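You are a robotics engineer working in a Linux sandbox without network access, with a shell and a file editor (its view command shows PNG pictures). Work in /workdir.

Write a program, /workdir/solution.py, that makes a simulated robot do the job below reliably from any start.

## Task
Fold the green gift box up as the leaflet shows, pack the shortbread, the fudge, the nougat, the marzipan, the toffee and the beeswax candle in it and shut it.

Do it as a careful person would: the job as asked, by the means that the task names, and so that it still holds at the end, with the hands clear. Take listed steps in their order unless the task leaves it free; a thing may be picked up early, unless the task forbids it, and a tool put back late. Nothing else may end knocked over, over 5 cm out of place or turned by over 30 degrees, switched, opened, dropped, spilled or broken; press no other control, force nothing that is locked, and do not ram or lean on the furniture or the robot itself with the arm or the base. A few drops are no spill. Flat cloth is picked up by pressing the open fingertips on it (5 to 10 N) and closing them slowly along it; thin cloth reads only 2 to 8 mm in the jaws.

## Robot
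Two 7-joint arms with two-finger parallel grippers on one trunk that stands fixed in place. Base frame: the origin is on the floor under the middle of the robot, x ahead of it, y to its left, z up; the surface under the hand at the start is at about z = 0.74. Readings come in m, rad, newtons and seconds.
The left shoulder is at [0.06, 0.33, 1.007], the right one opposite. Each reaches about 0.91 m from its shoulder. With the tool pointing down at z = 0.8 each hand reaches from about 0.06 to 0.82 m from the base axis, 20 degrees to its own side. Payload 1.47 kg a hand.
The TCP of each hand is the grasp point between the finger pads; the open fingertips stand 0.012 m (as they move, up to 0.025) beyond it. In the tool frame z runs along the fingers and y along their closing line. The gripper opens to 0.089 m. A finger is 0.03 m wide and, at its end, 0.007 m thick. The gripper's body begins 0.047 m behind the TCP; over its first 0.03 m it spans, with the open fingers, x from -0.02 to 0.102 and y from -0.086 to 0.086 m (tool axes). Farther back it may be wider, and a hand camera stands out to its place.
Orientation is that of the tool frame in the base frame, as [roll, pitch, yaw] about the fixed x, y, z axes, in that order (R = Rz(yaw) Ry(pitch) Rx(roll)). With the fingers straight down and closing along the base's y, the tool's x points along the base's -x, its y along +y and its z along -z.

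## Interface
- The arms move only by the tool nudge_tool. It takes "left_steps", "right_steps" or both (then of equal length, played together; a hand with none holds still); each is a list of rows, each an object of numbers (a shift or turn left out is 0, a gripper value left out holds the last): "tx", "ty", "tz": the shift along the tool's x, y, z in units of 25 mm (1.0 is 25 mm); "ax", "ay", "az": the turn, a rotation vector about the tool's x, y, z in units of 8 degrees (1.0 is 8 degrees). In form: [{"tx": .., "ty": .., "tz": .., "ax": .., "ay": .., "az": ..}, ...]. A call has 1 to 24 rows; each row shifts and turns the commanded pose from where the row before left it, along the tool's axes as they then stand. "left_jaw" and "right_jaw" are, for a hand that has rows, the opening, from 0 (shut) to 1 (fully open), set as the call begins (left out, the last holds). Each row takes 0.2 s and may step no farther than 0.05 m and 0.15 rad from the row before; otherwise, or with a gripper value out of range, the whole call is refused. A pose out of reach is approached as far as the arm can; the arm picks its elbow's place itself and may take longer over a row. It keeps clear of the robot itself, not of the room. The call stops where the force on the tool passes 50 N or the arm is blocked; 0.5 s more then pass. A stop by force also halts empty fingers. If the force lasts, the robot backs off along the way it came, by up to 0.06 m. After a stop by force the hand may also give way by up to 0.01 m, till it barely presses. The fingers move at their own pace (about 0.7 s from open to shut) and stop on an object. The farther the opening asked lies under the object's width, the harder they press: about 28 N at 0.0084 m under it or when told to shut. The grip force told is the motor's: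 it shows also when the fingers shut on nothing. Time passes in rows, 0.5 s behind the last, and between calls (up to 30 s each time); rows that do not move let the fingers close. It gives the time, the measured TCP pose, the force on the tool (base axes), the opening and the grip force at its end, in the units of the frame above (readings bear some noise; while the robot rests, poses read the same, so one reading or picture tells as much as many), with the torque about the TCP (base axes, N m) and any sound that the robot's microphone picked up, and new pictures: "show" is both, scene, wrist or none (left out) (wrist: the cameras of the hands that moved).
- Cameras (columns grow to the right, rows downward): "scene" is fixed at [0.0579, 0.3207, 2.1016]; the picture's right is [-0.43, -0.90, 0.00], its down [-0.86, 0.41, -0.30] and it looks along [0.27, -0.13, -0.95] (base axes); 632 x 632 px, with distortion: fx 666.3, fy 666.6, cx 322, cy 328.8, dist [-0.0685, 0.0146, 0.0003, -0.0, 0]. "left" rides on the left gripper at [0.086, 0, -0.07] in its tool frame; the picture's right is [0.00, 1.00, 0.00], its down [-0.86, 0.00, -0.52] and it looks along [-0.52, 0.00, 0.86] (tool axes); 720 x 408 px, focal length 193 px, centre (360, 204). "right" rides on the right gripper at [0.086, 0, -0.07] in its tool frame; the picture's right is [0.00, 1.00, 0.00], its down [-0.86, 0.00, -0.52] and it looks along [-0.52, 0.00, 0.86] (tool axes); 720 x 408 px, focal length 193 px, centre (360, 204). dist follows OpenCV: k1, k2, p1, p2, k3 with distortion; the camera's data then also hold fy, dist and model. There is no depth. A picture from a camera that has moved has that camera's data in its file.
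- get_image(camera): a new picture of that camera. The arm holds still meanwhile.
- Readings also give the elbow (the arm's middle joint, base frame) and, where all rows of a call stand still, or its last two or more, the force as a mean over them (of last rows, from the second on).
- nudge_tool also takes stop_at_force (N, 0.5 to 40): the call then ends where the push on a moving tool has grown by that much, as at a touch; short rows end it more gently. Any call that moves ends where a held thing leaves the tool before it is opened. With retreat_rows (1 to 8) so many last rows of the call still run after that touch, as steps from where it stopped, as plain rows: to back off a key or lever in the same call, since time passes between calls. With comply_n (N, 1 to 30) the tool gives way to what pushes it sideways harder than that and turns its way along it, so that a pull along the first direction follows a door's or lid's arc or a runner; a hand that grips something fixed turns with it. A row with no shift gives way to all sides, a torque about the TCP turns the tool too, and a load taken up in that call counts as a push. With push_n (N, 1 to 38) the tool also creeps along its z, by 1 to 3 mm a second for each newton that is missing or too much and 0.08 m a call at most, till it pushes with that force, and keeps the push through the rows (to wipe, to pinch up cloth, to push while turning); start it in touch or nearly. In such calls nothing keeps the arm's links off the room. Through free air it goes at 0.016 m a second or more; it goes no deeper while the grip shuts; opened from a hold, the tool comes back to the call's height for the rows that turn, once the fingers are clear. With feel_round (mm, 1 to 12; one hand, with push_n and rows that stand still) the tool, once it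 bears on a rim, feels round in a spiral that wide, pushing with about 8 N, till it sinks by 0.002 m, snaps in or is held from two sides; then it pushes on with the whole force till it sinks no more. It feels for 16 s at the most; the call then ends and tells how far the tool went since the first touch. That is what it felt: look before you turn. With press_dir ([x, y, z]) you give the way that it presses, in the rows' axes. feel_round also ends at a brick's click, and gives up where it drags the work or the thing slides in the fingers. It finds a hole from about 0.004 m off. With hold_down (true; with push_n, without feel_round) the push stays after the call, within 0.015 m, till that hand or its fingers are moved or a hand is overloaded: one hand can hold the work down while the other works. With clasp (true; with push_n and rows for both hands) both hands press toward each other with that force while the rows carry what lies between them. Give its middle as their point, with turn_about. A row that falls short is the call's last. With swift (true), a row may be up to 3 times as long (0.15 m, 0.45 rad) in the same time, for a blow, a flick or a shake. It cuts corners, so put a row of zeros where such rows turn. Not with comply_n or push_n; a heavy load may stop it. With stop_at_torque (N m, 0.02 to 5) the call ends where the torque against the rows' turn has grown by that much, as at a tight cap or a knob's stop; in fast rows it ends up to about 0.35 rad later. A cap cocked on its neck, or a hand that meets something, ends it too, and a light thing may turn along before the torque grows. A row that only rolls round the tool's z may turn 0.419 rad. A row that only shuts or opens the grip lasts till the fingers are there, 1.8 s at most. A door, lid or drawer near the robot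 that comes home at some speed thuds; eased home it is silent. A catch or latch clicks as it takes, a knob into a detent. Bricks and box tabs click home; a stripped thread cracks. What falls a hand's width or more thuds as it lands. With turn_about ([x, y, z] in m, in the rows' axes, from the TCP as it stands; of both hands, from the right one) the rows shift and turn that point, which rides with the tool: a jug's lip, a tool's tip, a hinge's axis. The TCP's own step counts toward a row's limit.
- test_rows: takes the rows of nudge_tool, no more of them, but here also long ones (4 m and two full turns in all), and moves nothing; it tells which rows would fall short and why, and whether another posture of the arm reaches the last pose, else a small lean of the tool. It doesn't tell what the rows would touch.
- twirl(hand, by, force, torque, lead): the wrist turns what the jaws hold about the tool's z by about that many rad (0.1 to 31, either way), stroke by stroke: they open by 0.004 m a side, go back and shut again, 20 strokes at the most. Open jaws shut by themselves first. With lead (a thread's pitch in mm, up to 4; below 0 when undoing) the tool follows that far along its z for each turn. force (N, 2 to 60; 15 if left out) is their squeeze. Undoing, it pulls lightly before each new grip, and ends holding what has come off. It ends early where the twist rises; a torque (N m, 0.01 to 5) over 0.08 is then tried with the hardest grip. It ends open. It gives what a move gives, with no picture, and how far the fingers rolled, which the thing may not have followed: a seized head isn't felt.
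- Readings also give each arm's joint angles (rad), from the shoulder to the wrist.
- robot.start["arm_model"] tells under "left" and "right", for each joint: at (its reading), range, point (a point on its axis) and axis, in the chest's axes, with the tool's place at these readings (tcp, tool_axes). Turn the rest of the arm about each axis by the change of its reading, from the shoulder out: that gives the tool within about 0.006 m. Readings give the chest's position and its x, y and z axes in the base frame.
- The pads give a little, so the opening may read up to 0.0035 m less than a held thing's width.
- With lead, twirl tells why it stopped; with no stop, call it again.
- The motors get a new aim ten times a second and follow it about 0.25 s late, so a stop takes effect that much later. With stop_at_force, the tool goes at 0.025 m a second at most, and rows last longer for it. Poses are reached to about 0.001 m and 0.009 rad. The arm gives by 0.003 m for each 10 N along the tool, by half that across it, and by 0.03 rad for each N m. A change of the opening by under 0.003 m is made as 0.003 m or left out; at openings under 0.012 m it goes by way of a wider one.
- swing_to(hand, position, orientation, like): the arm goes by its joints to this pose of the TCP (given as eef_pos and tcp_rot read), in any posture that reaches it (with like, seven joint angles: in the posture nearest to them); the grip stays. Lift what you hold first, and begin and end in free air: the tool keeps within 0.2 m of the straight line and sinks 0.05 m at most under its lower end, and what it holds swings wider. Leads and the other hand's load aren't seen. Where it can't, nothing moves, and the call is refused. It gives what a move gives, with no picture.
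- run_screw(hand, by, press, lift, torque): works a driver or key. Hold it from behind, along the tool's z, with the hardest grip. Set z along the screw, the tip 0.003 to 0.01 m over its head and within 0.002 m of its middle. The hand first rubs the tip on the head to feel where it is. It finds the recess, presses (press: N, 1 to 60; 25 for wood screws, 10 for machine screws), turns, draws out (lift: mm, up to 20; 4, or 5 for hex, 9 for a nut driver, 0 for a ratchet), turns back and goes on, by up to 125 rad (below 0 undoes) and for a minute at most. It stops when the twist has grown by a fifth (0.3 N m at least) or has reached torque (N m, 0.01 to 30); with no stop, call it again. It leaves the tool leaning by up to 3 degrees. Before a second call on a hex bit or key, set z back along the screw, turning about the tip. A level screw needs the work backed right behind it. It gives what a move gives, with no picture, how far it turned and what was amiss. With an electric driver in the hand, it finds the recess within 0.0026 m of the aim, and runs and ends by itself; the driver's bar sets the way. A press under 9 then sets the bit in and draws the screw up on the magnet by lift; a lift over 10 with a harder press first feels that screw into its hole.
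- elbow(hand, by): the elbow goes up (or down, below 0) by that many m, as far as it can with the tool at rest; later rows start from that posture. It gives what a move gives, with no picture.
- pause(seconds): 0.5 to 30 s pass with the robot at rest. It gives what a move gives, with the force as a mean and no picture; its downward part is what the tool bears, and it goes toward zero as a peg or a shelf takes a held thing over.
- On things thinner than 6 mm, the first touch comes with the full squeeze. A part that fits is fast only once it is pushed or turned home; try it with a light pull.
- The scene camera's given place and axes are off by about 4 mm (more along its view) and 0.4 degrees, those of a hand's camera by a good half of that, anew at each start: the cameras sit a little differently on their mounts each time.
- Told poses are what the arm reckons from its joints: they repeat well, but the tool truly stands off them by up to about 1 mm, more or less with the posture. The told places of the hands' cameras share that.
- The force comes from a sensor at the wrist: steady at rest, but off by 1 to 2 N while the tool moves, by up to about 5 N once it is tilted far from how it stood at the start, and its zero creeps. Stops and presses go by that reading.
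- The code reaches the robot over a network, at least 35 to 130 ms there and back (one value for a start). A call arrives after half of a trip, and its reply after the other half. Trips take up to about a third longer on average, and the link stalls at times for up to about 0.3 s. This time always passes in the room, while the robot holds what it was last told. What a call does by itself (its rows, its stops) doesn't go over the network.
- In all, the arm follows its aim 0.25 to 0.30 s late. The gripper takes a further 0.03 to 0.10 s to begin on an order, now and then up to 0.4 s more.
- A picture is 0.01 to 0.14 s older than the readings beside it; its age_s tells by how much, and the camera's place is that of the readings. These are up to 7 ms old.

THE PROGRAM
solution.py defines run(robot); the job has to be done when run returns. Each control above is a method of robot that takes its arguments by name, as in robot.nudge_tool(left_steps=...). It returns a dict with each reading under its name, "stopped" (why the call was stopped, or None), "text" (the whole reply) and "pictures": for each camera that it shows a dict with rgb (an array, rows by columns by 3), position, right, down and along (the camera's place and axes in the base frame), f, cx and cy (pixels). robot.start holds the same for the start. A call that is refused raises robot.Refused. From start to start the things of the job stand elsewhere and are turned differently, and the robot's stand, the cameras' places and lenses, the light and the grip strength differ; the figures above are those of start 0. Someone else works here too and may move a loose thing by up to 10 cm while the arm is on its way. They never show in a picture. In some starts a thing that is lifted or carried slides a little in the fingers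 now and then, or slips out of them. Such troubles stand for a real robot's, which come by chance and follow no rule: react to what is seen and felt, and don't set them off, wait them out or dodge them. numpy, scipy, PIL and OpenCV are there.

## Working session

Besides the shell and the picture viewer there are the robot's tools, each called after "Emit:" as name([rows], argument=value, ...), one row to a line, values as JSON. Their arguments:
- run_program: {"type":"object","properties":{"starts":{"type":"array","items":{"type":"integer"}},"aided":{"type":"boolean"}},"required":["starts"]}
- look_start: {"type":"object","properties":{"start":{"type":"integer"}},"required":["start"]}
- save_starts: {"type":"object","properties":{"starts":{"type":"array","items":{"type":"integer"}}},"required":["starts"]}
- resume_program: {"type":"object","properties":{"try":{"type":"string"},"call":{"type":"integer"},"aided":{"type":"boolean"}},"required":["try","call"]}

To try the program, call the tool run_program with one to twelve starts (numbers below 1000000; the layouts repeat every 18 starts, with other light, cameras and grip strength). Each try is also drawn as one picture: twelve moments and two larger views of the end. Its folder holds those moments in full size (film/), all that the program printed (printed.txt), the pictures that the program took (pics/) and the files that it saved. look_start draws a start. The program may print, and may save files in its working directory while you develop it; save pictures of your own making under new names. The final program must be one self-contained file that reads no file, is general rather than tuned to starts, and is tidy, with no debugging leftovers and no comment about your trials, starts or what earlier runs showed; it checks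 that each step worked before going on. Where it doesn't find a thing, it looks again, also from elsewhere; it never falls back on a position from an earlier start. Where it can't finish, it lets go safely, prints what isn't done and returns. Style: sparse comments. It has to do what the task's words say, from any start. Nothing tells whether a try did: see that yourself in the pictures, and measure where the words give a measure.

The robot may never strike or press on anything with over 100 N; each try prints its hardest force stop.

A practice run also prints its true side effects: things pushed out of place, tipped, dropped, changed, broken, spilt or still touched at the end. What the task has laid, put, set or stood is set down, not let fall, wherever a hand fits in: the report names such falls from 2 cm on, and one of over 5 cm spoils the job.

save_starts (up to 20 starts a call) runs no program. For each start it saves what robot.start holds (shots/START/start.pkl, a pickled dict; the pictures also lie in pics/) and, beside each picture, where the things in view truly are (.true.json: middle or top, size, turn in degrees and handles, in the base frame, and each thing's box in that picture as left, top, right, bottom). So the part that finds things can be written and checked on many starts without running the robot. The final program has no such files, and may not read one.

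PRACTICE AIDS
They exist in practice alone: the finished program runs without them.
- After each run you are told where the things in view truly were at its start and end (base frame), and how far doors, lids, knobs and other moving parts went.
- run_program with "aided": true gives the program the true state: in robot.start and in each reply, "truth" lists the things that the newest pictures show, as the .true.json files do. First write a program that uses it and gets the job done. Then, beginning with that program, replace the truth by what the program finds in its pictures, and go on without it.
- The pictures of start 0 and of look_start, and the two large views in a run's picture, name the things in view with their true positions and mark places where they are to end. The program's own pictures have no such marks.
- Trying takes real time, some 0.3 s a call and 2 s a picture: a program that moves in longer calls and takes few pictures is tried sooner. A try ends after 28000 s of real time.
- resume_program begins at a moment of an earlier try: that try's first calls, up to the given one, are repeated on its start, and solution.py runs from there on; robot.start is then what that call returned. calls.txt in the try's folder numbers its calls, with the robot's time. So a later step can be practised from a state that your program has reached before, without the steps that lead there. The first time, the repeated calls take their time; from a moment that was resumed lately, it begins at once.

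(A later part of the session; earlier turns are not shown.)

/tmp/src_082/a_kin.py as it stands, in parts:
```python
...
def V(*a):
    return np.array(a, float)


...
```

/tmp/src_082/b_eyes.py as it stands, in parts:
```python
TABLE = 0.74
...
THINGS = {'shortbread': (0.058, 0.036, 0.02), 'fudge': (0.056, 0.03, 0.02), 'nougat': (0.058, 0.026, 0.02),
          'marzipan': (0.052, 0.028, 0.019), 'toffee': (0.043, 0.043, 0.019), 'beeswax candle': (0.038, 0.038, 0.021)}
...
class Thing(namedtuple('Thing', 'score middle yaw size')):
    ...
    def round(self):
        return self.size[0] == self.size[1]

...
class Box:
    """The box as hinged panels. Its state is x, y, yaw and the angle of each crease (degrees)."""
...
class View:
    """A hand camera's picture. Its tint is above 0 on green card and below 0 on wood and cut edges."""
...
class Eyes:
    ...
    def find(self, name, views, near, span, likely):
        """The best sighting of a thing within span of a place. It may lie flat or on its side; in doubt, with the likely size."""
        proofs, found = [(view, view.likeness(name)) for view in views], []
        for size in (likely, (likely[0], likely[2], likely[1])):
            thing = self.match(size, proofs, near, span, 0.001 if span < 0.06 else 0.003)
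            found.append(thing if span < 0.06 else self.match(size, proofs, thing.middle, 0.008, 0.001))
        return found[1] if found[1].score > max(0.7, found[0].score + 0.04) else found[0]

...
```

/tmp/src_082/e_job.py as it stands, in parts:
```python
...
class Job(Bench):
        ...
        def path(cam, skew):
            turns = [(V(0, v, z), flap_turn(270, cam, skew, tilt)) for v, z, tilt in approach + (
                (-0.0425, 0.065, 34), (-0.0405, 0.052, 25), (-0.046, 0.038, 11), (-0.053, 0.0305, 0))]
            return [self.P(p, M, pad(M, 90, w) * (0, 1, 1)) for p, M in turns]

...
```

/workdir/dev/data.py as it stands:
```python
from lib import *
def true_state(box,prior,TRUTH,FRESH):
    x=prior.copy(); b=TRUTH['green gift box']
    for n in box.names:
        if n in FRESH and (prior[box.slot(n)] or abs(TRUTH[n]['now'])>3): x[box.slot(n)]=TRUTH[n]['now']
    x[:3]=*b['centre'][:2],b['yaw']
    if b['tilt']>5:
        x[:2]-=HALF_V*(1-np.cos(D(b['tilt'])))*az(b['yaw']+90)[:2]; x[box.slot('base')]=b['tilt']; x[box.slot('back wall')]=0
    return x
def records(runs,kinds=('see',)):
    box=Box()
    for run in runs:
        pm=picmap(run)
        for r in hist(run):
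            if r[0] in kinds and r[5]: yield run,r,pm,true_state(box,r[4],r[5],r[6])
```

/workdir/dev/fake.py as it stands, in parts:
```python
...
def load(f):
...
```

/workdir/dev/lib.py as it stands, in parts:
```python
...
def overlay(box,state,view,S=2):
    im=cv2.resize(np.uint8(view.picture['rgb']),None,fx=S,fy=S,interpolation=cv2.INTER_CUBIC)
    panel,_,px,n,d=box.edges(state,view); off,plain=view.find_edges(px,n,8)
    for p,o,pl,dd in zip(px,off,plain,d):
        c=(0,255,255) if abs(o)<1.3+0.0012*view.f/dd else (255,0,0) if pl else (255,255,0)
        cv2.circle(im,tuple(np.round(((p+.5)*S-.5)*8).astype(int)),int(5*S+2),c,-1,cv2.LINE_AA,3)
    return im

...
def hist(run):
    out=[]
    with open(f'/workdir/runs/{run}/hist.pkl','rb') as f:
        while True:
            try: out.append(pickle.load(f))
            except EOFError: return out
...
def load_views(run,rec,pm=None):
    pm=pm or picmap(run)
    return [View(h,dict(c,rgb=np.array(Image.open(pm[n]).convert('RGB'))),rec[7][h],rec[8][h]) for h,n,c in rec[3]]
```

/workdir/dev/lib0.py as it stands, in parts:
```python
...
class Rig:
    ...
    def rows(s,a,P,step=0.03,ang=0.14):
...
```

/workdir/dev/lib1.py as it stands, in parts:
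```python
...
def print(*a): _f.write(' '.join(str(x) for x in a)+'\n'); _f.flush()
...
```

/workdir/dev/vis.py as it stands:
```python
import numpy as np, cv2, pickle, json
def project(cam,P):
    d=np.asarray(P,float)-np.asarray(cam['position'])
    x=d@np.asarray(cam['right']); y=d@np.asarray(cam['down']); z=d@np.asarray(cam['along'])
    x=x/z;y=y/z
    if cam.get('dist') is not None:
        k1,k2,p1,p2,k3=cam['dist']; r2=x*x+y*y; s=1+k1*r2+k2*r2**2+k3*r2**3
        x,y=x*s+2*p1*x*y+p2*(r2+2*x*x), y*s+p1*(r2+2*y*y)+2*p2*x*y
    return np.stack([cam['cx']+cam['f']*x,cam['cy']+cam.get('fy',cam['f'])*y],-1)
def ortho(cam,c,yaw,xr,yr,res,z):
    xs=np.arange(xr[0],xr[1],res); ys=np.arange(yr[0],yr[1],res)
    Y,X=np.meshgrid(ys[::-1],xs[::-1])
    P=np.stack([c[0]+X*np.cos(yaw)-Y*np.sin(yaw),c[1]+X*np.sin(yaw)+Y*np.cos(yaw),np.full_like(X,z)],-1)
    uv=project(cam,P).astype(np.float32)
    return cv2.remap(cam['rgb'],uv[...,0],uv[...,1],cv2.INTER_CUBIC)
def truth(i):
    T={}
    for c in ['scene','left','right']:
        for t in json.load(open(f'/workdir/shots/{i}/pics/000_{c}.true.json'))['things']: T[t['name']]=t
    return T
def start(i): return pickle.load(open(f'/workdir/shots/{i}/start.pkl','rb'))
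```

```bash
cd /workdir && L=runs/084_start318/log.txt; head -30 $L | cut -c1-170; echo ...; sed -n '/STEP packing the shortbread/,$p' $L | grep -v 'spot2 \(nougat\|marzipan\|toffee\|candle\)' | cut -c1-150 | head -120
```

```text
#5 spot1 shortbread 0.89 local [  49.2 -424.     0. ] 66.0
#5 spot1 fudge 0.79 local [ 201.4 -293.5    0. ] 154.0
#5 spot1 nougat 0.79 local [  80.9 -270.1    0. ] 42.0
#5 spot1 marzipan 0.73 local [ 172.1 -218.     0. ] 78.0
#5 spot1 toffee 0.85 local [   9.6 -295.5    0. ] 0
#5 spot1 candle 0.84 local [ 161.  -377.8    0. ] 0
arrange left score 1.00 cost 0.00 0 moves 1 147.0
arrange right score 1.00 cost 0.04 0 moves 1 -93.0
arrange left score 1.00 cost 0.00 0 moves 1 67.0
arrange right score 1.00 cost 0.00 0 moves 1 -43.0
#13 see survey t=28.1 agree=[806.  37.] d=[0. 0. 0.] 
STEP feeling for the card ('left',)
arrange left score 1.00 cost 0.00 0 moves 1 90.0
#16 see () t=31.2 agree=[352.  15.] d=[ 0.2 -0.3  0. ] 
#18 hold t=34.1 l p=[  0.1 199.6   2.8] F=[-0.1  0.1 10.7]  
rise left -4.15173352576151e-05
STEP feeling for the card ('right',)
arrange right score 1.00 cost 0.00 0 moves 1 -90.0
#22 see () t=38.7 agree=[256.  20.] d=[ 0.   0.1 -0.1] 
#24 hold t=41.6 r p=[ -59.6 -110.     3.1] F=[-0.2  1.4 10.4]  
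rise right -0.0003413644128410745
STEP folding the near side ('near side',)
arrange right score 1.00 cost 0.02 0.19 moves 2 hold (0.045, 0.02, 0.003) 90.0 [-33.   0.   0.]
#30 see () t=52.2 agree=[220.  23.] d=[ 0.5  1.6 -0. ] 
#32 hold t=55.5 l p=[44.7 20.5  2.3] F=[-2.1 -0.4 32.6]  
#34 see () t=55.5 agree=[183.  34.] d=[0.4 0.1 0. ] 
#36 in t=58.6 r p=[-144.5   -4.6    0.5] F=[-1.5  0.2  1.7]  
#37 in t=59.8 r p=[-143.4   -4.5    0.4] F=[-11.3  -0.3   1.4]  
#38 a42 t=61.4 r p=[-130.8   -5.6   28. ] F=[-13.7  -1.1   4.6]  
#39 a72 t=63.1 r p=[-108.    -5.4   45.4] F=[-9.4 -2.3 14.6]  
...
STEP packing the shortbread ('shortbread',)
arrange right score 1.00 cost 0.04 0 moves 1 -149.0
arrange right score 1.00 cost 0.04 0 moves 1 -149.0
#386 spot2 shortbread 0.90 local [ -53.5 -252.6    0. ] 66.0
#386 spot2 fudge 0.75 local [ 142.6 -201.4    0. ] 154.0
arrange right score 1.00 cost 0.58 0 moves 1 -128.0
resync [ 0.9  0.4 -1.9] [0.001 0.003 0.002]
#389 spot1 shortbread 0.92 local [ -53.5 -252.6    0. ] 66.0
#391 spot1 shortbread 0.93 local [ -53.5 -252.6    0. ] 66.0
#393 grip 0.036 0.036 15.8 t=606.8 r p=[ -52.8 -251.9    2.7] F=[0.  0.1 0.3]  
arrange right score 1.00 cost 0.00 0 moves 1 -90.0
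#397 see () t=610.4 agree=[60. 22.] d=[ 0.3 -0.7  0.1] fw=90 wt=88 iw=92 bw=38 tuck=49 ns=90 nfe=90 nbe=87 nwg=100 fs=90 ffe=90 fbe=89 fwg=94
#399 set 0.036 16.3 t=616.1 r p=[-51.8  28.4   6. ] F=[0.1 0.2 0.6]  
#402 spot1 shortbread 0.91 local [-52.2  27.    3. ] 104.0
STEP packing the fudge ('fudge',)
arrange right score 1.00 cost 0.04 0 moves 1 -149.0
arrange right score 1.00 cost 0.22 0 moves 1 -149.0
#406 spot2 fudge 0.78 local [ 141.4 -201.3    0. ] 154.0
arrange right score 1.00 cost 1.16 0 moves 1 -40.0
#408 spot1 fudge 0.80 local [ 142.3 -201.6    0. ] 156.0
#410 spot1 fudge 0.79 local [ 141.4 -201.3    0. ] 154.0
#412 grip 0.03 0.0291 15.7 t=637.0 r p=[ 141.9 -200.5    9. ] F=[ 0.7  0.1 -0.2]  
arrange right score 1.00 cost 0.00 0 moves 1 -90.0
#416 see () t=641.0 agree=[45. 29.] d=[-0.5  0.1  0. ] fw=90 wt=88 iw=92 bw=38 tuck=48 ns=90 nfe=90 nbe=87 nwg=100 fs=90 ffe=90 fbe=89 fwg=93
arrange left score 1.00 cost 0.00 0 moves 1 76.0
#419 see ['base', 'front wall', 'wall top', 'inner wall', 'back wall', 'lid', 'tuck', 'near side', 'near front ear', 'near back ear', 'near wing', 'fa
RETRY the arms would meet
   stopped: stopped in row 6 (right hand): the force on the tool changed by as much as was asked; the commanded pose now lies on the row's line, as fa
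#424 see ('back wall',) t=656.4 agree=[190.  15.] d=[0.2 0.9 0. ] fw=90 wt=94 iw=92 bw=39 tuck=50 ns=92 nfe=90 nbe=88 nwg=99 fs=90 ffe=90 fbe=89 fwg=9
arrange right score 1.00 cost 0.04 0 moves 1 -149.0
straighten right [ 0.58 -0.33 -0.39  2.47 -0.14  0.99  2.65]
arrange right score 1.00 cost 0.04 0 moves 1 -149.0
#429 spot2 fudge 0.47 local [ 119.6 -644.7    0. ] 150.0
arrange right score 1.00 cost 0.00 0 moves 1 -179.0
arrange right score 1.00 cost 0.00 0 moves 1 -179.0
#434 spot2 fudge 0.45 local [  10.2 -127.     0. ] 116.0
arrange right score 1.00 cost 0.00 0 moves 1 -179.0
arrange right score 1.00 cost 0.00 0 moves 1 -179.0
#439 spot2 fudge 0.35 local [-49.   35.6   0. ] 104.0
arrange right score 1.00 cost 0.04 0 moves 1 -149.0
arrange right score 1.00 cost 0.04 0 moves 1 -149.0
#443 spot2 fudge 0.35 local [  19.1 -115.8    0. ] 46.0
RETRY the fudge is not found
#447 see ('back wall',) t=702.6 agree=[290.  27.] d=[-0.8 -0.1  0.1] fw=90 wt=94 iw=92 bw=39 tuck=50 ns=92 nfe=90 nbe=88 nwg=100 fs=90 ffe=90 fbe=89 f
berth [ 0.449  0.042 13.818] [ 0.     0.015 -4.   ]
arrange right score 1.00 cost 0.04 0 moves 1 -149.0
arrange right score 1.00 cost 0.04 0 moves 1 -149.0
#451 spot2 fudge 0.47 local [ 118.4 -644.9    0. ] 150.0
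arrange right score 1.00 cost 0.00 0 moves 1 -179.0
arrange right score 1.00 cost 0.00 0 moves 1 -179.0
#456 spot2 fudge 0.45 local [  10.9 -127.3    0. ] 114.0
arrange right score 0.98 cost 0.00 0 moves 1 -179.0
arrange right score 1.00 cost 0.00 0 moves 1 -179.0
#462 spot2 fudge 0.35 local [   5.5 -111.5    0. ] 122.0
arrange right score 1.00 cost 0.04 0 moves 1 -149.0
arrange right score 1.00 cost 0.04 0 moves 1 -149.0
resync [-0.7 -1.4 -1.3] [-0.001 -0.001  0.002]
#467 spot2 fudge 0.35 local [  19.6 -117.1    0. ] 48.0
RETRY the fudge is not found
#471 see ('back wall',) t=748.6 agree=[292.  37.] d=[-0.1  0.1  0.1] fw=90 wt=94 iw=92 bw=39 tuck=49 ns=92 nfe=90 nbe=88 nwg=101 fs=90 ffe=90 fbe=89 f
arrange right score 1.00 cost 0.08 0 moves 1 151.0
straighten right [ 1.05 -0.42 -0.72  2.46 -0.32  1.03 -2.33]
arrange right score 1.00 cost 0.08 0 moves 1 151.0
#477 spot2 fudge 0.44 local [   5.3 -115.7    0. ] 108.0
arrange right score 1.00 cost 0.00 0 moves 1 -179.0
arrange right score 1.00 cost 0.00 0 moves 1 -179.0
#481 spot2 fudge 0.44 local [  10.6 -127.3    0. ] 114.0
arrange right score 1.00 cost 0.00 0 moves 1 -179.0
arrange right score 1.00 cost 0.00 0 moves 1 -179.0
#486 spot2 fudge 0.36 local [-48.8  35.8   0. ] 110.0
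arrange right score 1.00 cost 0.08 0 moves 1 151.0
straighten right [ 0.71 -0.84 -0.46  2.76 -0.36  1.19 -2.34]
arrange right score 1.00 cost 0.08 0 moves 1 151.0
#492 spot2 fudge 0.43 local [  15. -114.    0.] 108.0
RETRY the fudge is not found
#496 see ('back wall',) t=800.1 agree=[304.  14.] d=[ 0.   1.  -0.3] fw=90 wt=94 iw=92 bw=39 tuck=48 ns=92 nfe=90 nbe=85 nwg=101 fs=90 ffe=90 fbe=90 f
arrange right score 1.00 cost 0.08 0 moves 1 151.0
arrange right score 1.00 cost 0.08 0 moves 1 151.0
#500 spot2 fudge 0.45 local [   5.5 -116.6    0. ] 108.0
arrange right score 1.00 cost 0.00 0 moves 1 -179.0
arrange right score 1.00 cost 0.00 0 moves 1 -179.0
#504 spot2 fudge 0.45 local [  10.9 -128.2    0. ] 116.0
arrange right score 0.98 cost 0.00 0 moves 1 -179.0
arrange right score 1.00 cost 0.00 0 moves 1 -179.0
#510 spot2 fudge 0.35 local [-48.2  34.4   0. ] 104.0
arrange right score 1.00 cost 0.08 0 moves 1 151.0
straighten right [ 0.64 -0.81 -0.39  2.76 -0.3   1.17 -2.4 ]
arrange right score 1.00 cost 0.08 0 moves 1 151.0
#516 spot2 fudge 0.41 local [  15.2 -114.9    0. ] 114.0
RETRY the fudge is not found
#520 see ('back wall',) t=843.9 agree=[252.  14.] d=[-0.1  0.1 -0.2] fw=90 wt=94 iw=92 bw=39 tuck=48 ns=92 nfe=90 nbe=86 nwg=99 fs=90 ffe=90 fbe=90 fw
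berth [ 0.449  0.043 13.497] [0. 0. 0.]
arrange right score 1.00 cost 0.12 0 moves 1 -118.0
arrange right score 1.00 cost 0.12 0 moves 1 -118.0
#525 spot2 fudge 0.36 local [   0.8 -112.3    0. ] 110.0
arrange right score 1.00 cost 0.00 0 moves 1 -178.0
straighten right [-0.55  0.4   1.43  2.04 -0.45  1.09 -2.31]
arrange right score 1.00 cost 0.00 0 moves 1 -178.0
#531 spot2 fudge 0.44 local [  11.4 -128.2    0. ] 116.0
arrange right score 1.00 cost 0.00 0 moves 1 -178.0
straighten right [ 1.   -0.17 -1.11  2.23 -0.18  0.99  2.87]
arrange right score 1.00 cost 0.00 0 moves 1 -178.0
#538 spot2 fudge 0.37 local [-49.3  34.5   0. ] 112.0
arrange right score 0.93 cost 0.00 0 moves 1 -178.0
arrange right score 1.00 cost 0.12 0 moves 1 -118.0
#542 spot2 fudge 0.36 local [ 148.2 -359.5    0. ] 96.0
RETRY the fudge is not found
#546 see ('back wall',) t=901.7 agree=[204.  31.] d=[ 0.8 -0.8 -0.1] fw=90 wt=94 iw=92 bw=39 tuck=48 ns=92 nfe=90 nbe=86 nwg=98 fs=90 ffe=90 fbe=90 fw
arrange right score 1.00 cost 0.12 0 moves 1 -118.0
arrange right score 1.00 cost 0.12 0 moves 1 -118.0
#550 spot2 fudge 0.38 local [   3.7 -109.8    0. ] 88.0
arrange right score 1.00 cost 0.00 0 moves 1 -178.0
arrange right score 1.00 cost 0.00 0 moves 1 -178.0
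#555 spot2 fudge 0.45 local [  10.9 -127.     0. ] 116.0
arrange right score 1.00 cost 0.00 0 moves 1 -178.0
arrange right score 1.00 cost 0.00 0 moves 1 -178.0
#561 spot2 fudge 0.35 local [-49.2  35.3   0. ] 104.0
arrange right score 1.00 cost 0.00 0 moves 1 -178.0
arrange right score 1.00 cost 0.12 0 moves 1 -118.0
#565 spot2 fudge 0.37 local [ 148.9 -359.2    0. ] 94.0
```

```bash
cd /workdir && cat dev/lib.py | head -80; cat dev/ov.py; cat dev/tsee.py | head -50; grep -h "see ()" -A1 runs/081_*/log.txt runs/070_*/log.txt | grep -B1 " set " | grep -o 'agree=\[[^]]*\]' | tr -d 'agree=[].' | awk '{print $1/($2>20?$2:20), $1, $2}' | sort -n | head -20
```

```text
import sys,os,glob; sys.path.insert(0,'/workdir/dev')
import numpy as np
np.set_printoptions(precision=3,suppress=True,linewidth=220)
for _f in sorted(glob.glob('/workdir/src/[ab]*.py')): exec(compile(open(_f).read(),_f,'exec'))
from vis import start, truth
def overlay(box,state,view,S=2):
    im=cv2.resize(np.uint8(view.picture['rgb']),None,fx=S,fy=S,interpolation=cv2.INTER_CUBIC)
    panel,_,px,n,d=box.edges(state,view); off,plain=view.find_edges(px,n,8)
    for p,o,pl,dd in zip(px,off,plain,d):
        c=(0,255,255) if abs(o)<1.3+0.0012*view.f/dd else (255,0,0) if pl else (255,255,0)
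        cv2.circle(im,tuple(np.round(((p+.5)*S-.5)*8).astype(int)),int(5*S+2),c,-1,cv2.LINE_AA,3)
    return im

import pickle
from PIL import Image
def hist(run):
    out=[]
    with open(f'/workdir/runs/{run}/hist.pkl','rb') as f:
        while True:
            try: out.append(pickle.load(f))
            except EOFError: return out
def picmap(run):
    calls=[int(l.split()[0]) for l in open(f'/workdir/runs/{run}/calls.txt') if 'get_image' in l]
    pics=[p for p in sorted(glob.glob(f'/workdir/runs/{run}/pics/*.png'),key=lambda p:int(os.path.basename(p).split('_')[0])) if not os.path.basename(p).startswith('000')]
    return dict(zip(calls,pics))
def load_views(run,rec,pm=None):
    pm=pm or picmap(run)
    return [View(h,dict(c,rgb=np.array(Image.open(pm[n]).convert('RGB'))),rec[7][h],rec[8][h]) for h,n,c in rec[3]]
import sys; sys.path.insert(0,'dev')
import os; os.chdir('/workdir')
import numpy as np, cv2, pickle
from vis import *
src=open('dev/lib2.py').read().replace("_f=open('log.txt','w')","").replace("def print(*a): _f.write(' '.join(str(x) for x in a)+'\\n'); _f.flush()","")
exec(src)
def caps(A,q,w):
    p,R,P,X=A.fk(np.array(q))
    n=lambda v:v/np.linalg.norm(v)
    sh,el,wr,fl=P[1],P[3],P[5],P[6]
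    up=n(P[2]-sh); s=np.sign(X[2]@up); fa=X[4]*s; z=R[:,2]
    C=[(sh-V(0,0,0.267),sh,0.058),(sh-0.01*X[1],sh+0.075*X[1],0.055),(sh+0.07*X[1],sh+0.07*X[1]+0.13*up,0.05),(sh+0.07*X[1]+0.13*up,sh+0.16*up,0.05),(sh+0.16*up,el,0.055),
       (el-0.075*X[3],el+0.01*X[3],0.05),(el-0.07*X[3],wr-0.23*fa-0.05*X[3],0.048),(wr-0.23*fa,wr-0.11*fa,0.047),
       (wr-0.11*fa,wr-0.07*fa+0.05*X[5],0.04),(wr-0.07*fa+0.05*X[5],wr+0.055*X[5],0.035),(wr+0.055*X[5],wr,0.043),(wr,fl-0.097*z,0.045),(fl-0.115*z,fl-0.02*z,0.042)]
    T=lambda x,y,zz:p+R@V(x,y,zz)
    e=tip_ext(w)
    for sg in(-1,1):
        C+=[(T(0,sg*0.018,-0.125),T(0,sg*0.028,-0.075),0.034),(T(0,sg*0.035,-0.075),T(0,sg*(w/2+0.032),e-0.075),0.012),(T(0,sg*(w/2+0.032),e-0.075),T(0,sg*(w/2+0.01),e-0.04),0.012)]
        for sx in (-1,1): C+=[(T(sx*0.009,sg*(w/2+0.006),e-0.04),T(sx*0.009,sg*(w/2+0.006),e-0.006),0.006)]
    C+=[(T(0.03,0,-0.115),T(0.09,0,-0.075),0.01),(T(0.09,0,-0.075),T(0.09,0,-0.075),0.02),(T(-0.035,0,-0.10),T(-0.035,0,-0.075),0.02)]
    return C
def draw(cam,C,S=2,img=None):
    img=cv2.resize(cam['rgb'],None,fx=S,fy=S,interpolation=cv2.INTER_CUBIC) if img is None else img
    u=np.random.RandomState(0).randn(600,3); u/=np.linalg.norm(u,axis=1)[:,None]
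    for k,(a,b,r) in enumerate(C):
        pts=np.r_[a+r*u,b+r*u]
        if ((pts-cam['position'])@np.array(cam['along'])).min()<0.06: continue
        uv=(project(cam,pts)+0.5)*S-0.5
        if np.abs(uv).max()>3000: continue
        cv2.polylines(img,[cv2.convexHull(uv.astype(np.int32))],True,[(255,0,0),(0,0,255),(255,0,255)][k%3],1)
    return img
if __name__=='__main__':
    s=start(16); A={h:Arm(s,h) for h in('left','right')}
    W=pickle.load(open('runs/017_start16/views.pkl','rb')); ims=[];sc=[]
    for cam,o,c in W:
        C=caps(A['right'],o['right_joint angles'],o['right_gripper_width'])
        if c=='scene': sc.append(draw(cam,C+caps(A['left'],o['left_joint angles'],o['left_gripper_width']),1.5))
        else: ims.append(draw(cam,C,3)[360:1100,500:1400])
    cv2.imwrite('pics/m.png',np.vstack([np.hstack([ims[0],ims[2]]),np.hstack([ims[6],ims[8]])])[...,::-1])
    for i in (0,3,7,11):
        s=start(i); sc.append(draw(s['pictures']['scene'],sum([caps(Arm(s,h),s[h+'_joint angles'],0.088) for h in('left','right')],[]),1.5))
    sc=[cv2.resize(x,(900,900)) for x in sc]
    cv2.imwrite('pics/m2.png',np.vstack([np.hstack([sc[0],sc[2]]),np.hstack([sc[3],sc[4]])])[...,::-1])
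import sys; sys.path.insert(0,'/workdir/dev')
from data import *
import time
def short(n): return n if ' ' not in n else ''.join(w[0] for w in n.split()) + ('g' if 'wing' in n else '')
def one(run):
    out=[]; E=Eyes(start(0)); box=E.box
    for _,r,pm,x in records([run]):
        if r[2]=='survey' or r[1]>LIM.get(run,999): continue
        views=load_views(run,r,pm); E.mount=r[7]; prior=r[4].copy()
        for n in r[2]:
            if 'side' in n and len(r[2])==1:
                for e in(' front ear',' back ear'): prior[box.slot(n.split()[0]+e)]=-37
        box.state=prior; t=time.time(); st=E.track(prior,views,r[2]); e=st-x; ag=E.agreement(st,views).sum(1)
        ang=' '.join(f'{short(n)}={x[i]:.0f}({e[i]:+.0f})' for n in box.names for i in [box.slot(n)] if abs(e[i])>4.5 and (n in r[6] or n=='base'))
        out.append((run,r[1],r[2],ag,e[:3]*(1000,1000,1),ang,time.time()-t))
    return out
LIM={'038_start8':150,'038_start1':140,'038_start7':165,'038_start12':165}
if __name__=='__main__':
    from multiprocessing import Pool
    runs=sys.argv[1:] or [f'038_start{i}' for i in(13,3,1,7,8,12)]
    with Pool(2) as p: R_=sum(p.map(one,runs,1),[])
    for r in R_:
        if np.abs(r[4][:2]).max()>2.2 or abs(r[4][2])>.8 or r[5] or r[3][0]<3*r[3][1]: print(r[0][4:],r[1],r[2],r[3].round(),r[4].round(1),r[5])
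    e=np.array([r[4] for r in R_]); print(len(e),'rms',np.sqrt((np.clip(e,-5,5)**2).mean(0)),'t',np.mean([r[6] for r in R_]),'ratio',np.median([r[3][1]/r[3][0] for r in R_]))
2.16667 65 30
2.45 49 13
2.45 49 13
2.45 49 7
2.59524 109 42
2.68 67 25
2.69492 159 59
2.7 54 7
2.74138 159 58
2.7619 58 21
2.78049 114 41
2.8 56 18
2.84848 94 33
2.85 57 15
2.95 59 10
2.95 59 16
2.95 59 18
3 60 13
3.03226 94 31
3.04167 73 24
```

```bash
cd /workdir && cat > /tmp/o.py <<'E'
import sys; sys.path.insert(0,'/workdir/dev')
from lib import *
run='084_start318'; H=hist(run); box=Box(); rows=[]
for n in (397,416,424):
    r=[r for r in H if r[0]=='see' and r[1]==n][0]; j=[r for r in H if r[0]=='job' and r[1]==n][0]
    views=load_views(run,r)
    rows.append(np.hstack([overlay(box,j[8],v,1.25) for v in views]))
Image.fromarray(np.vstack(rows)).save('/workdir/pics/m.png')
E
python /tmp/o.py
```

```text
(no output)
```

View /workdir/pics/m.png

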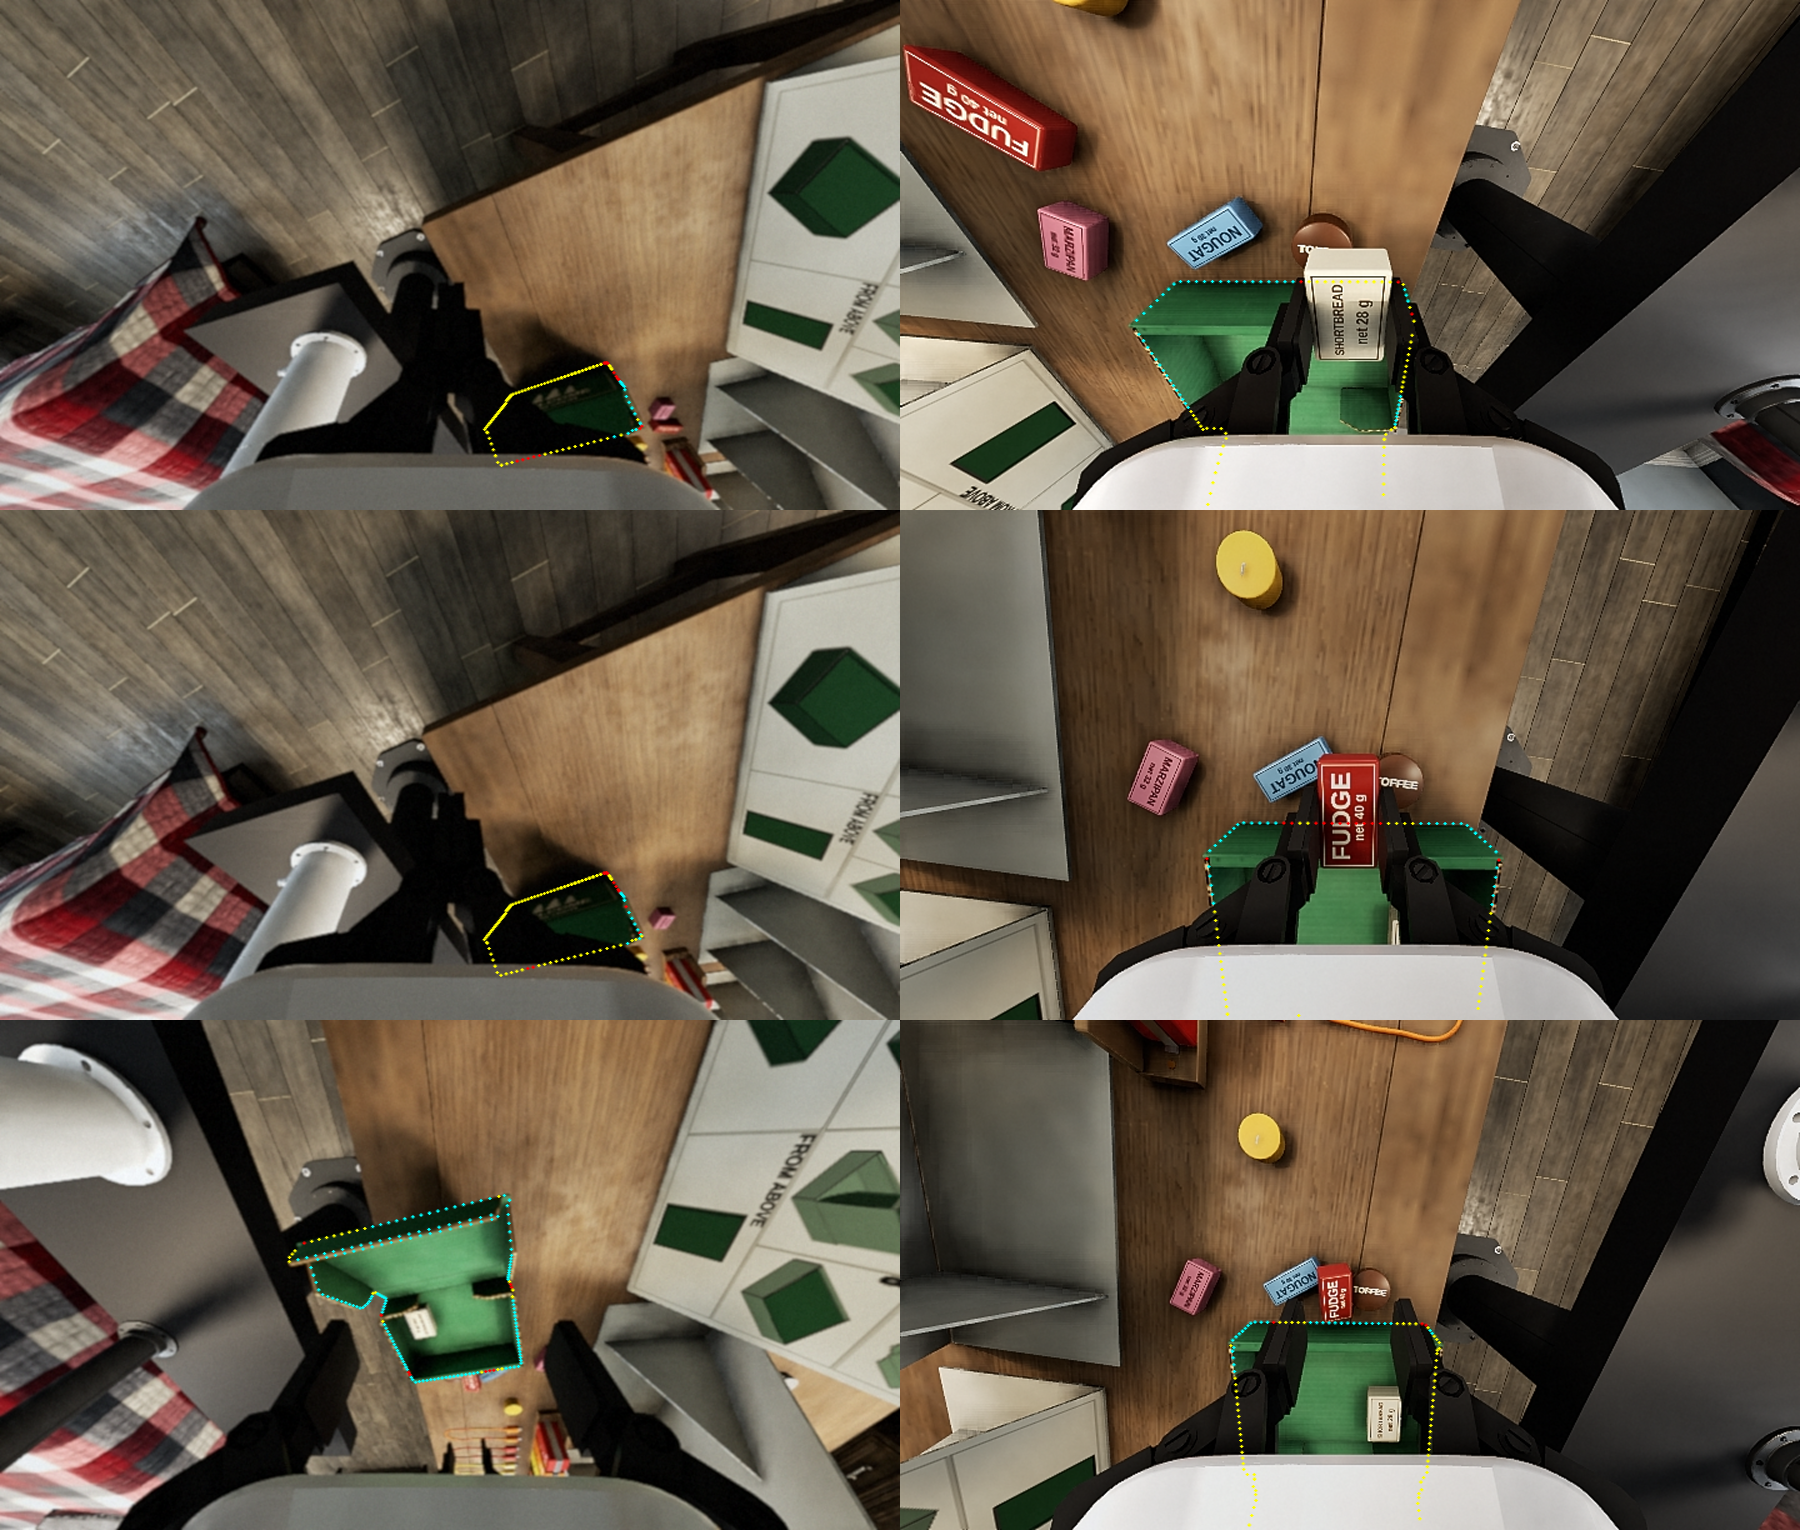

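```bash
cd /workdir && cat > /tmp/o.py <<'E'
import sys,json; sys.path.insert(0,'/workdir/dev')
from lib import *
H=hist('084_start318'); r=[r for r in H if r[0]=='see'][-1]
E=Eyes.__new__(Eyes); E.box=Box()
def view(n):
    p=f'/workdir/runs/083_start318/pics/{n}_right'
    c={k:np.array(v) for k,v in json.load(open(p+'.json')).items()}
    return View(R,dict(c,rgb=np.array(Image.open(p+'.png').convert('RGB'))),r[7][R],r[8][R])
ims=[]
for a,b in ((432,434),(448,450),(454,456),(459,461),(463,465),(471,474)):
    vs=[view(a),view(b)]
    t=E.find('fudge',vs,V(0.463,0.058-0.24,TABLE),0.36,THINGS['fudge'])
    u=E.find('fudge',vs,V(0.68,-0.169,TABLE),0.025,THINGS['fudge'])
    print(a,b,round(t.score,2),t.middle,t.yaw,'| true place',round(u.score,2),u.middle,u.yaw,[round(E.find('fudge',[v],V(0.68,-0.169,TABLE),0.025,THINGS['fudge']).score,2) for v in vs])
    ims.append(np.hstack([v.picture['rgb'] for v in vs]))
Image.fromarray(np.vstack(ims[1:5])).save('/workdir/pics/m.png')
E
python /tmp/o.py; grep -n "def seek" -A75 src/e_job.py | head -130
```

```text
432 434 0.59 [ 0.679 -0.169  0.74 ] 154.0 | true place 0.59 [ 0.679 -0.169  0.74 ] 154.0 [0.59, 0.59]
448 450 0.51 [ 0.68  -0.168  0.74 ] 154.0 | true place 0.51 [ 0.68  -0.168  0.74 ] 154.0 [0.45, 0.56]
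454 456 0.49 [ 0.679 -0.169  0.74 ] 158.0 | true place 0.49 [ 0.679 -0.169  0.74 ] 158.0 [0.5, 0.5]
459 461 0.33 [ 0.681 -0.244  0.74 ] 34.0 | true place 0.32 [ 0.68  -0.168  0.74 ] 154.0 [0.13, 0.62]
463 465 0.44 [ 0.678 -0.166  0.74 ] 156.0 | true place 0.44 [ 0.678 -0.166  0.74 ] 156.0 [0.43, 0.46]
471 474 0.53 [ 0.679 -0.167  0.74 ] 154.0 | true place 0.53 [ 0.679 -0.167  0.74 ] 154.0 [0.46, 0.59]
377:    def seek(self, name):
378-        """Look down on where a thing was last, and if need be all over the table. Returns the views."""
379-        places, views = [self.centre + V(x, y, 0) for x, y in ((0, -0.25), (0, 0), (0.08, -0.4), (-0.1, -0.3))], []
380-        last = self.things.get(name)
381-        for place in [last.middle] + places if last else places:
382-            for shift in (V(0, -0.03, 0), V(0.11, 0.05, 0)):
383-                self.look_down(R, place + shift, 0.19, -75)
384-                views += self.pictures([R])
385-            self.things.pop(name, None)
386-            self.find_things([other for other in THINGS if not self.packed(other)], views[-2:])
387-            if last and name not in self.things:
388-                self.spot(name, views[-2:], last, 0, 0.055)
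389-            if name in self.things:
390-                return views
391-        raise Stopped(f'the {name} is not found')
392-
393-    def pack(self, name, bumps, earlier=None):
394-        g, self.creases = self.g, ['back wall']
395-        views = earlier or self.seek(name)
396-        there = self.things[name].near(self.slot(name), 0.012)
397-        if there and (name != self.fallen or len(bumps) > 1):
398-            return True
399-        self.take_stock()
400-        planned, box, ways = self.things[name], self.box.state[:3].copy(), self.grasps(name, views, bumps)
401-        if self.packed(name) and not there and all(way.cost > 1.6 for way in ways):
402-            return self.drag(name) and name != self.fallen
403-        way = self.go(ways)
404-        h, (size, place), (p, M) = way.hand, way.detail, way.keys[1]
405-        for height, step in ((0.028, 0.02), (0, 0.005)):
406-            if not self.packed(name) and not self.spot(name, self.pictures([h]), planned, 0.012):
407-                return self.things[name].size != planned.size and not earlier and self.pack(name, bumps, views)
408-            thing = self.things[name]
409-            turn = rot(UP, (thing.yaw - planned.yaw + 90) % 180 - 90)
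410-            pose = V(*thing.middle[:2], TABLE + CARD * self.packed(name) + height) + turn @ (p - planned.middle), turn @ M
411-            if g.move({h: [pose] * 2}, step=step, stop_at_force=8):
412-                bumps.append(M[:, 1])
413-                # A thing that is hemmed in is taken with the very tips of the fingers, which are thinner.
414-                if len(bumps) < 3 or g.pose(h)[0][2] > p[2] + 0.01:
415-                    return False
416-        for w in np.arange(size - 0.005, 0.01, -0.005)[:4]:
417-            g.grip(h, w)
418-            self.rep(h, f"grip {size} {g.width(h)} {g.last[h + '_finger_force']}")  # DEV
419-            if self.holds(h, 7):
420-                break
421-        else:
422-            raise Stopped('the fingers shut on nothing')
423-        g.carrying, self.fallen, size = h, name, g.width(h)
424-        del self.things[name]
425-        carried = (not g.move({h: [g.shifted(h, 0.065 * UP)]}, step=0.02) and self.holds(h)
426-                   and self.go([Way(h, g.jaw[h], self.entry(place), None, 0)]) and self.holds(h) and self.set_down(h, place, box))
427-        g.carrying, self.fallen = None, None if carried else name
428-        g.grip(h, size + 0.009)
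429-        p, M = g.cmd[h]
430-        g.move({h: [(V(*p[:2], TABLE + 0.11), M)] * 2}, step=0.02)
431-        self.things[name] = thing._replace(middle=V(*p[:2], TABLE))
432-        return carried and self.spot(name, self.pictures([h]), self.slot(name), 0.012)
433-
434-    def drag(self, name):
435-        """Where the fingers have no room beside a thing in the tray, slide it to its slot with their tips on its top."""
436-        g, thing, slot = self.g, self.things[name], self.slot(name)
437-        turn = 0 if thing.round else (slot.yaw - thing.yaw + 90) % 180 - 90
438-        on = lambda t, cam, gap=0: (V(*t.middle[:2], TABLE + CARD + t.size[2] + TIP[2] + gap), ori(cam))
439-        way = self.go([Way(R, 0, [on(thing, cam, 0.06), on(thing, cam), on(slot, cam + turn), on(slot, cam + turn, 0.065)], None, 0.05 * az(cam)[1])
440-                       for cam in thing.yaw + V(0, 90, 180, 270)])
441-        if g.move({R: [raised(way.keys[1], 0.003)]}, step=0.01, stop_at_force=4):
442-            raise Stopped(f'the {name} does not lie flat')
443-        g.move({R: [g.loaded(R, pose, 5 * UP, TIP) for pose in way.keys[1:3]]}, step=0.004)
444-        g.move({R: way.keys[2:3] * 2 + way.keys[3:] * 2}, step=0.02)
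445-        return self.spot(name, self.pictures([R]), slot, 0.012)
446-
447-    def entry(self, place):
448-        """The way in over the front wall. It sinks as soon as it can, so that a thing that slips has not far to fall."""
449-        (p, M), v = place, self.local(place[0] + place[1] @ TIP)[1]
450-        stages = [(-0.12, 0.062)] + [(min(v, -0.015), 0.062)] * 2 + [(v, 0.028)]
451-        return [(p + self.axes @ V(0, to - v, z), M) for to, z in stages]
452-
```

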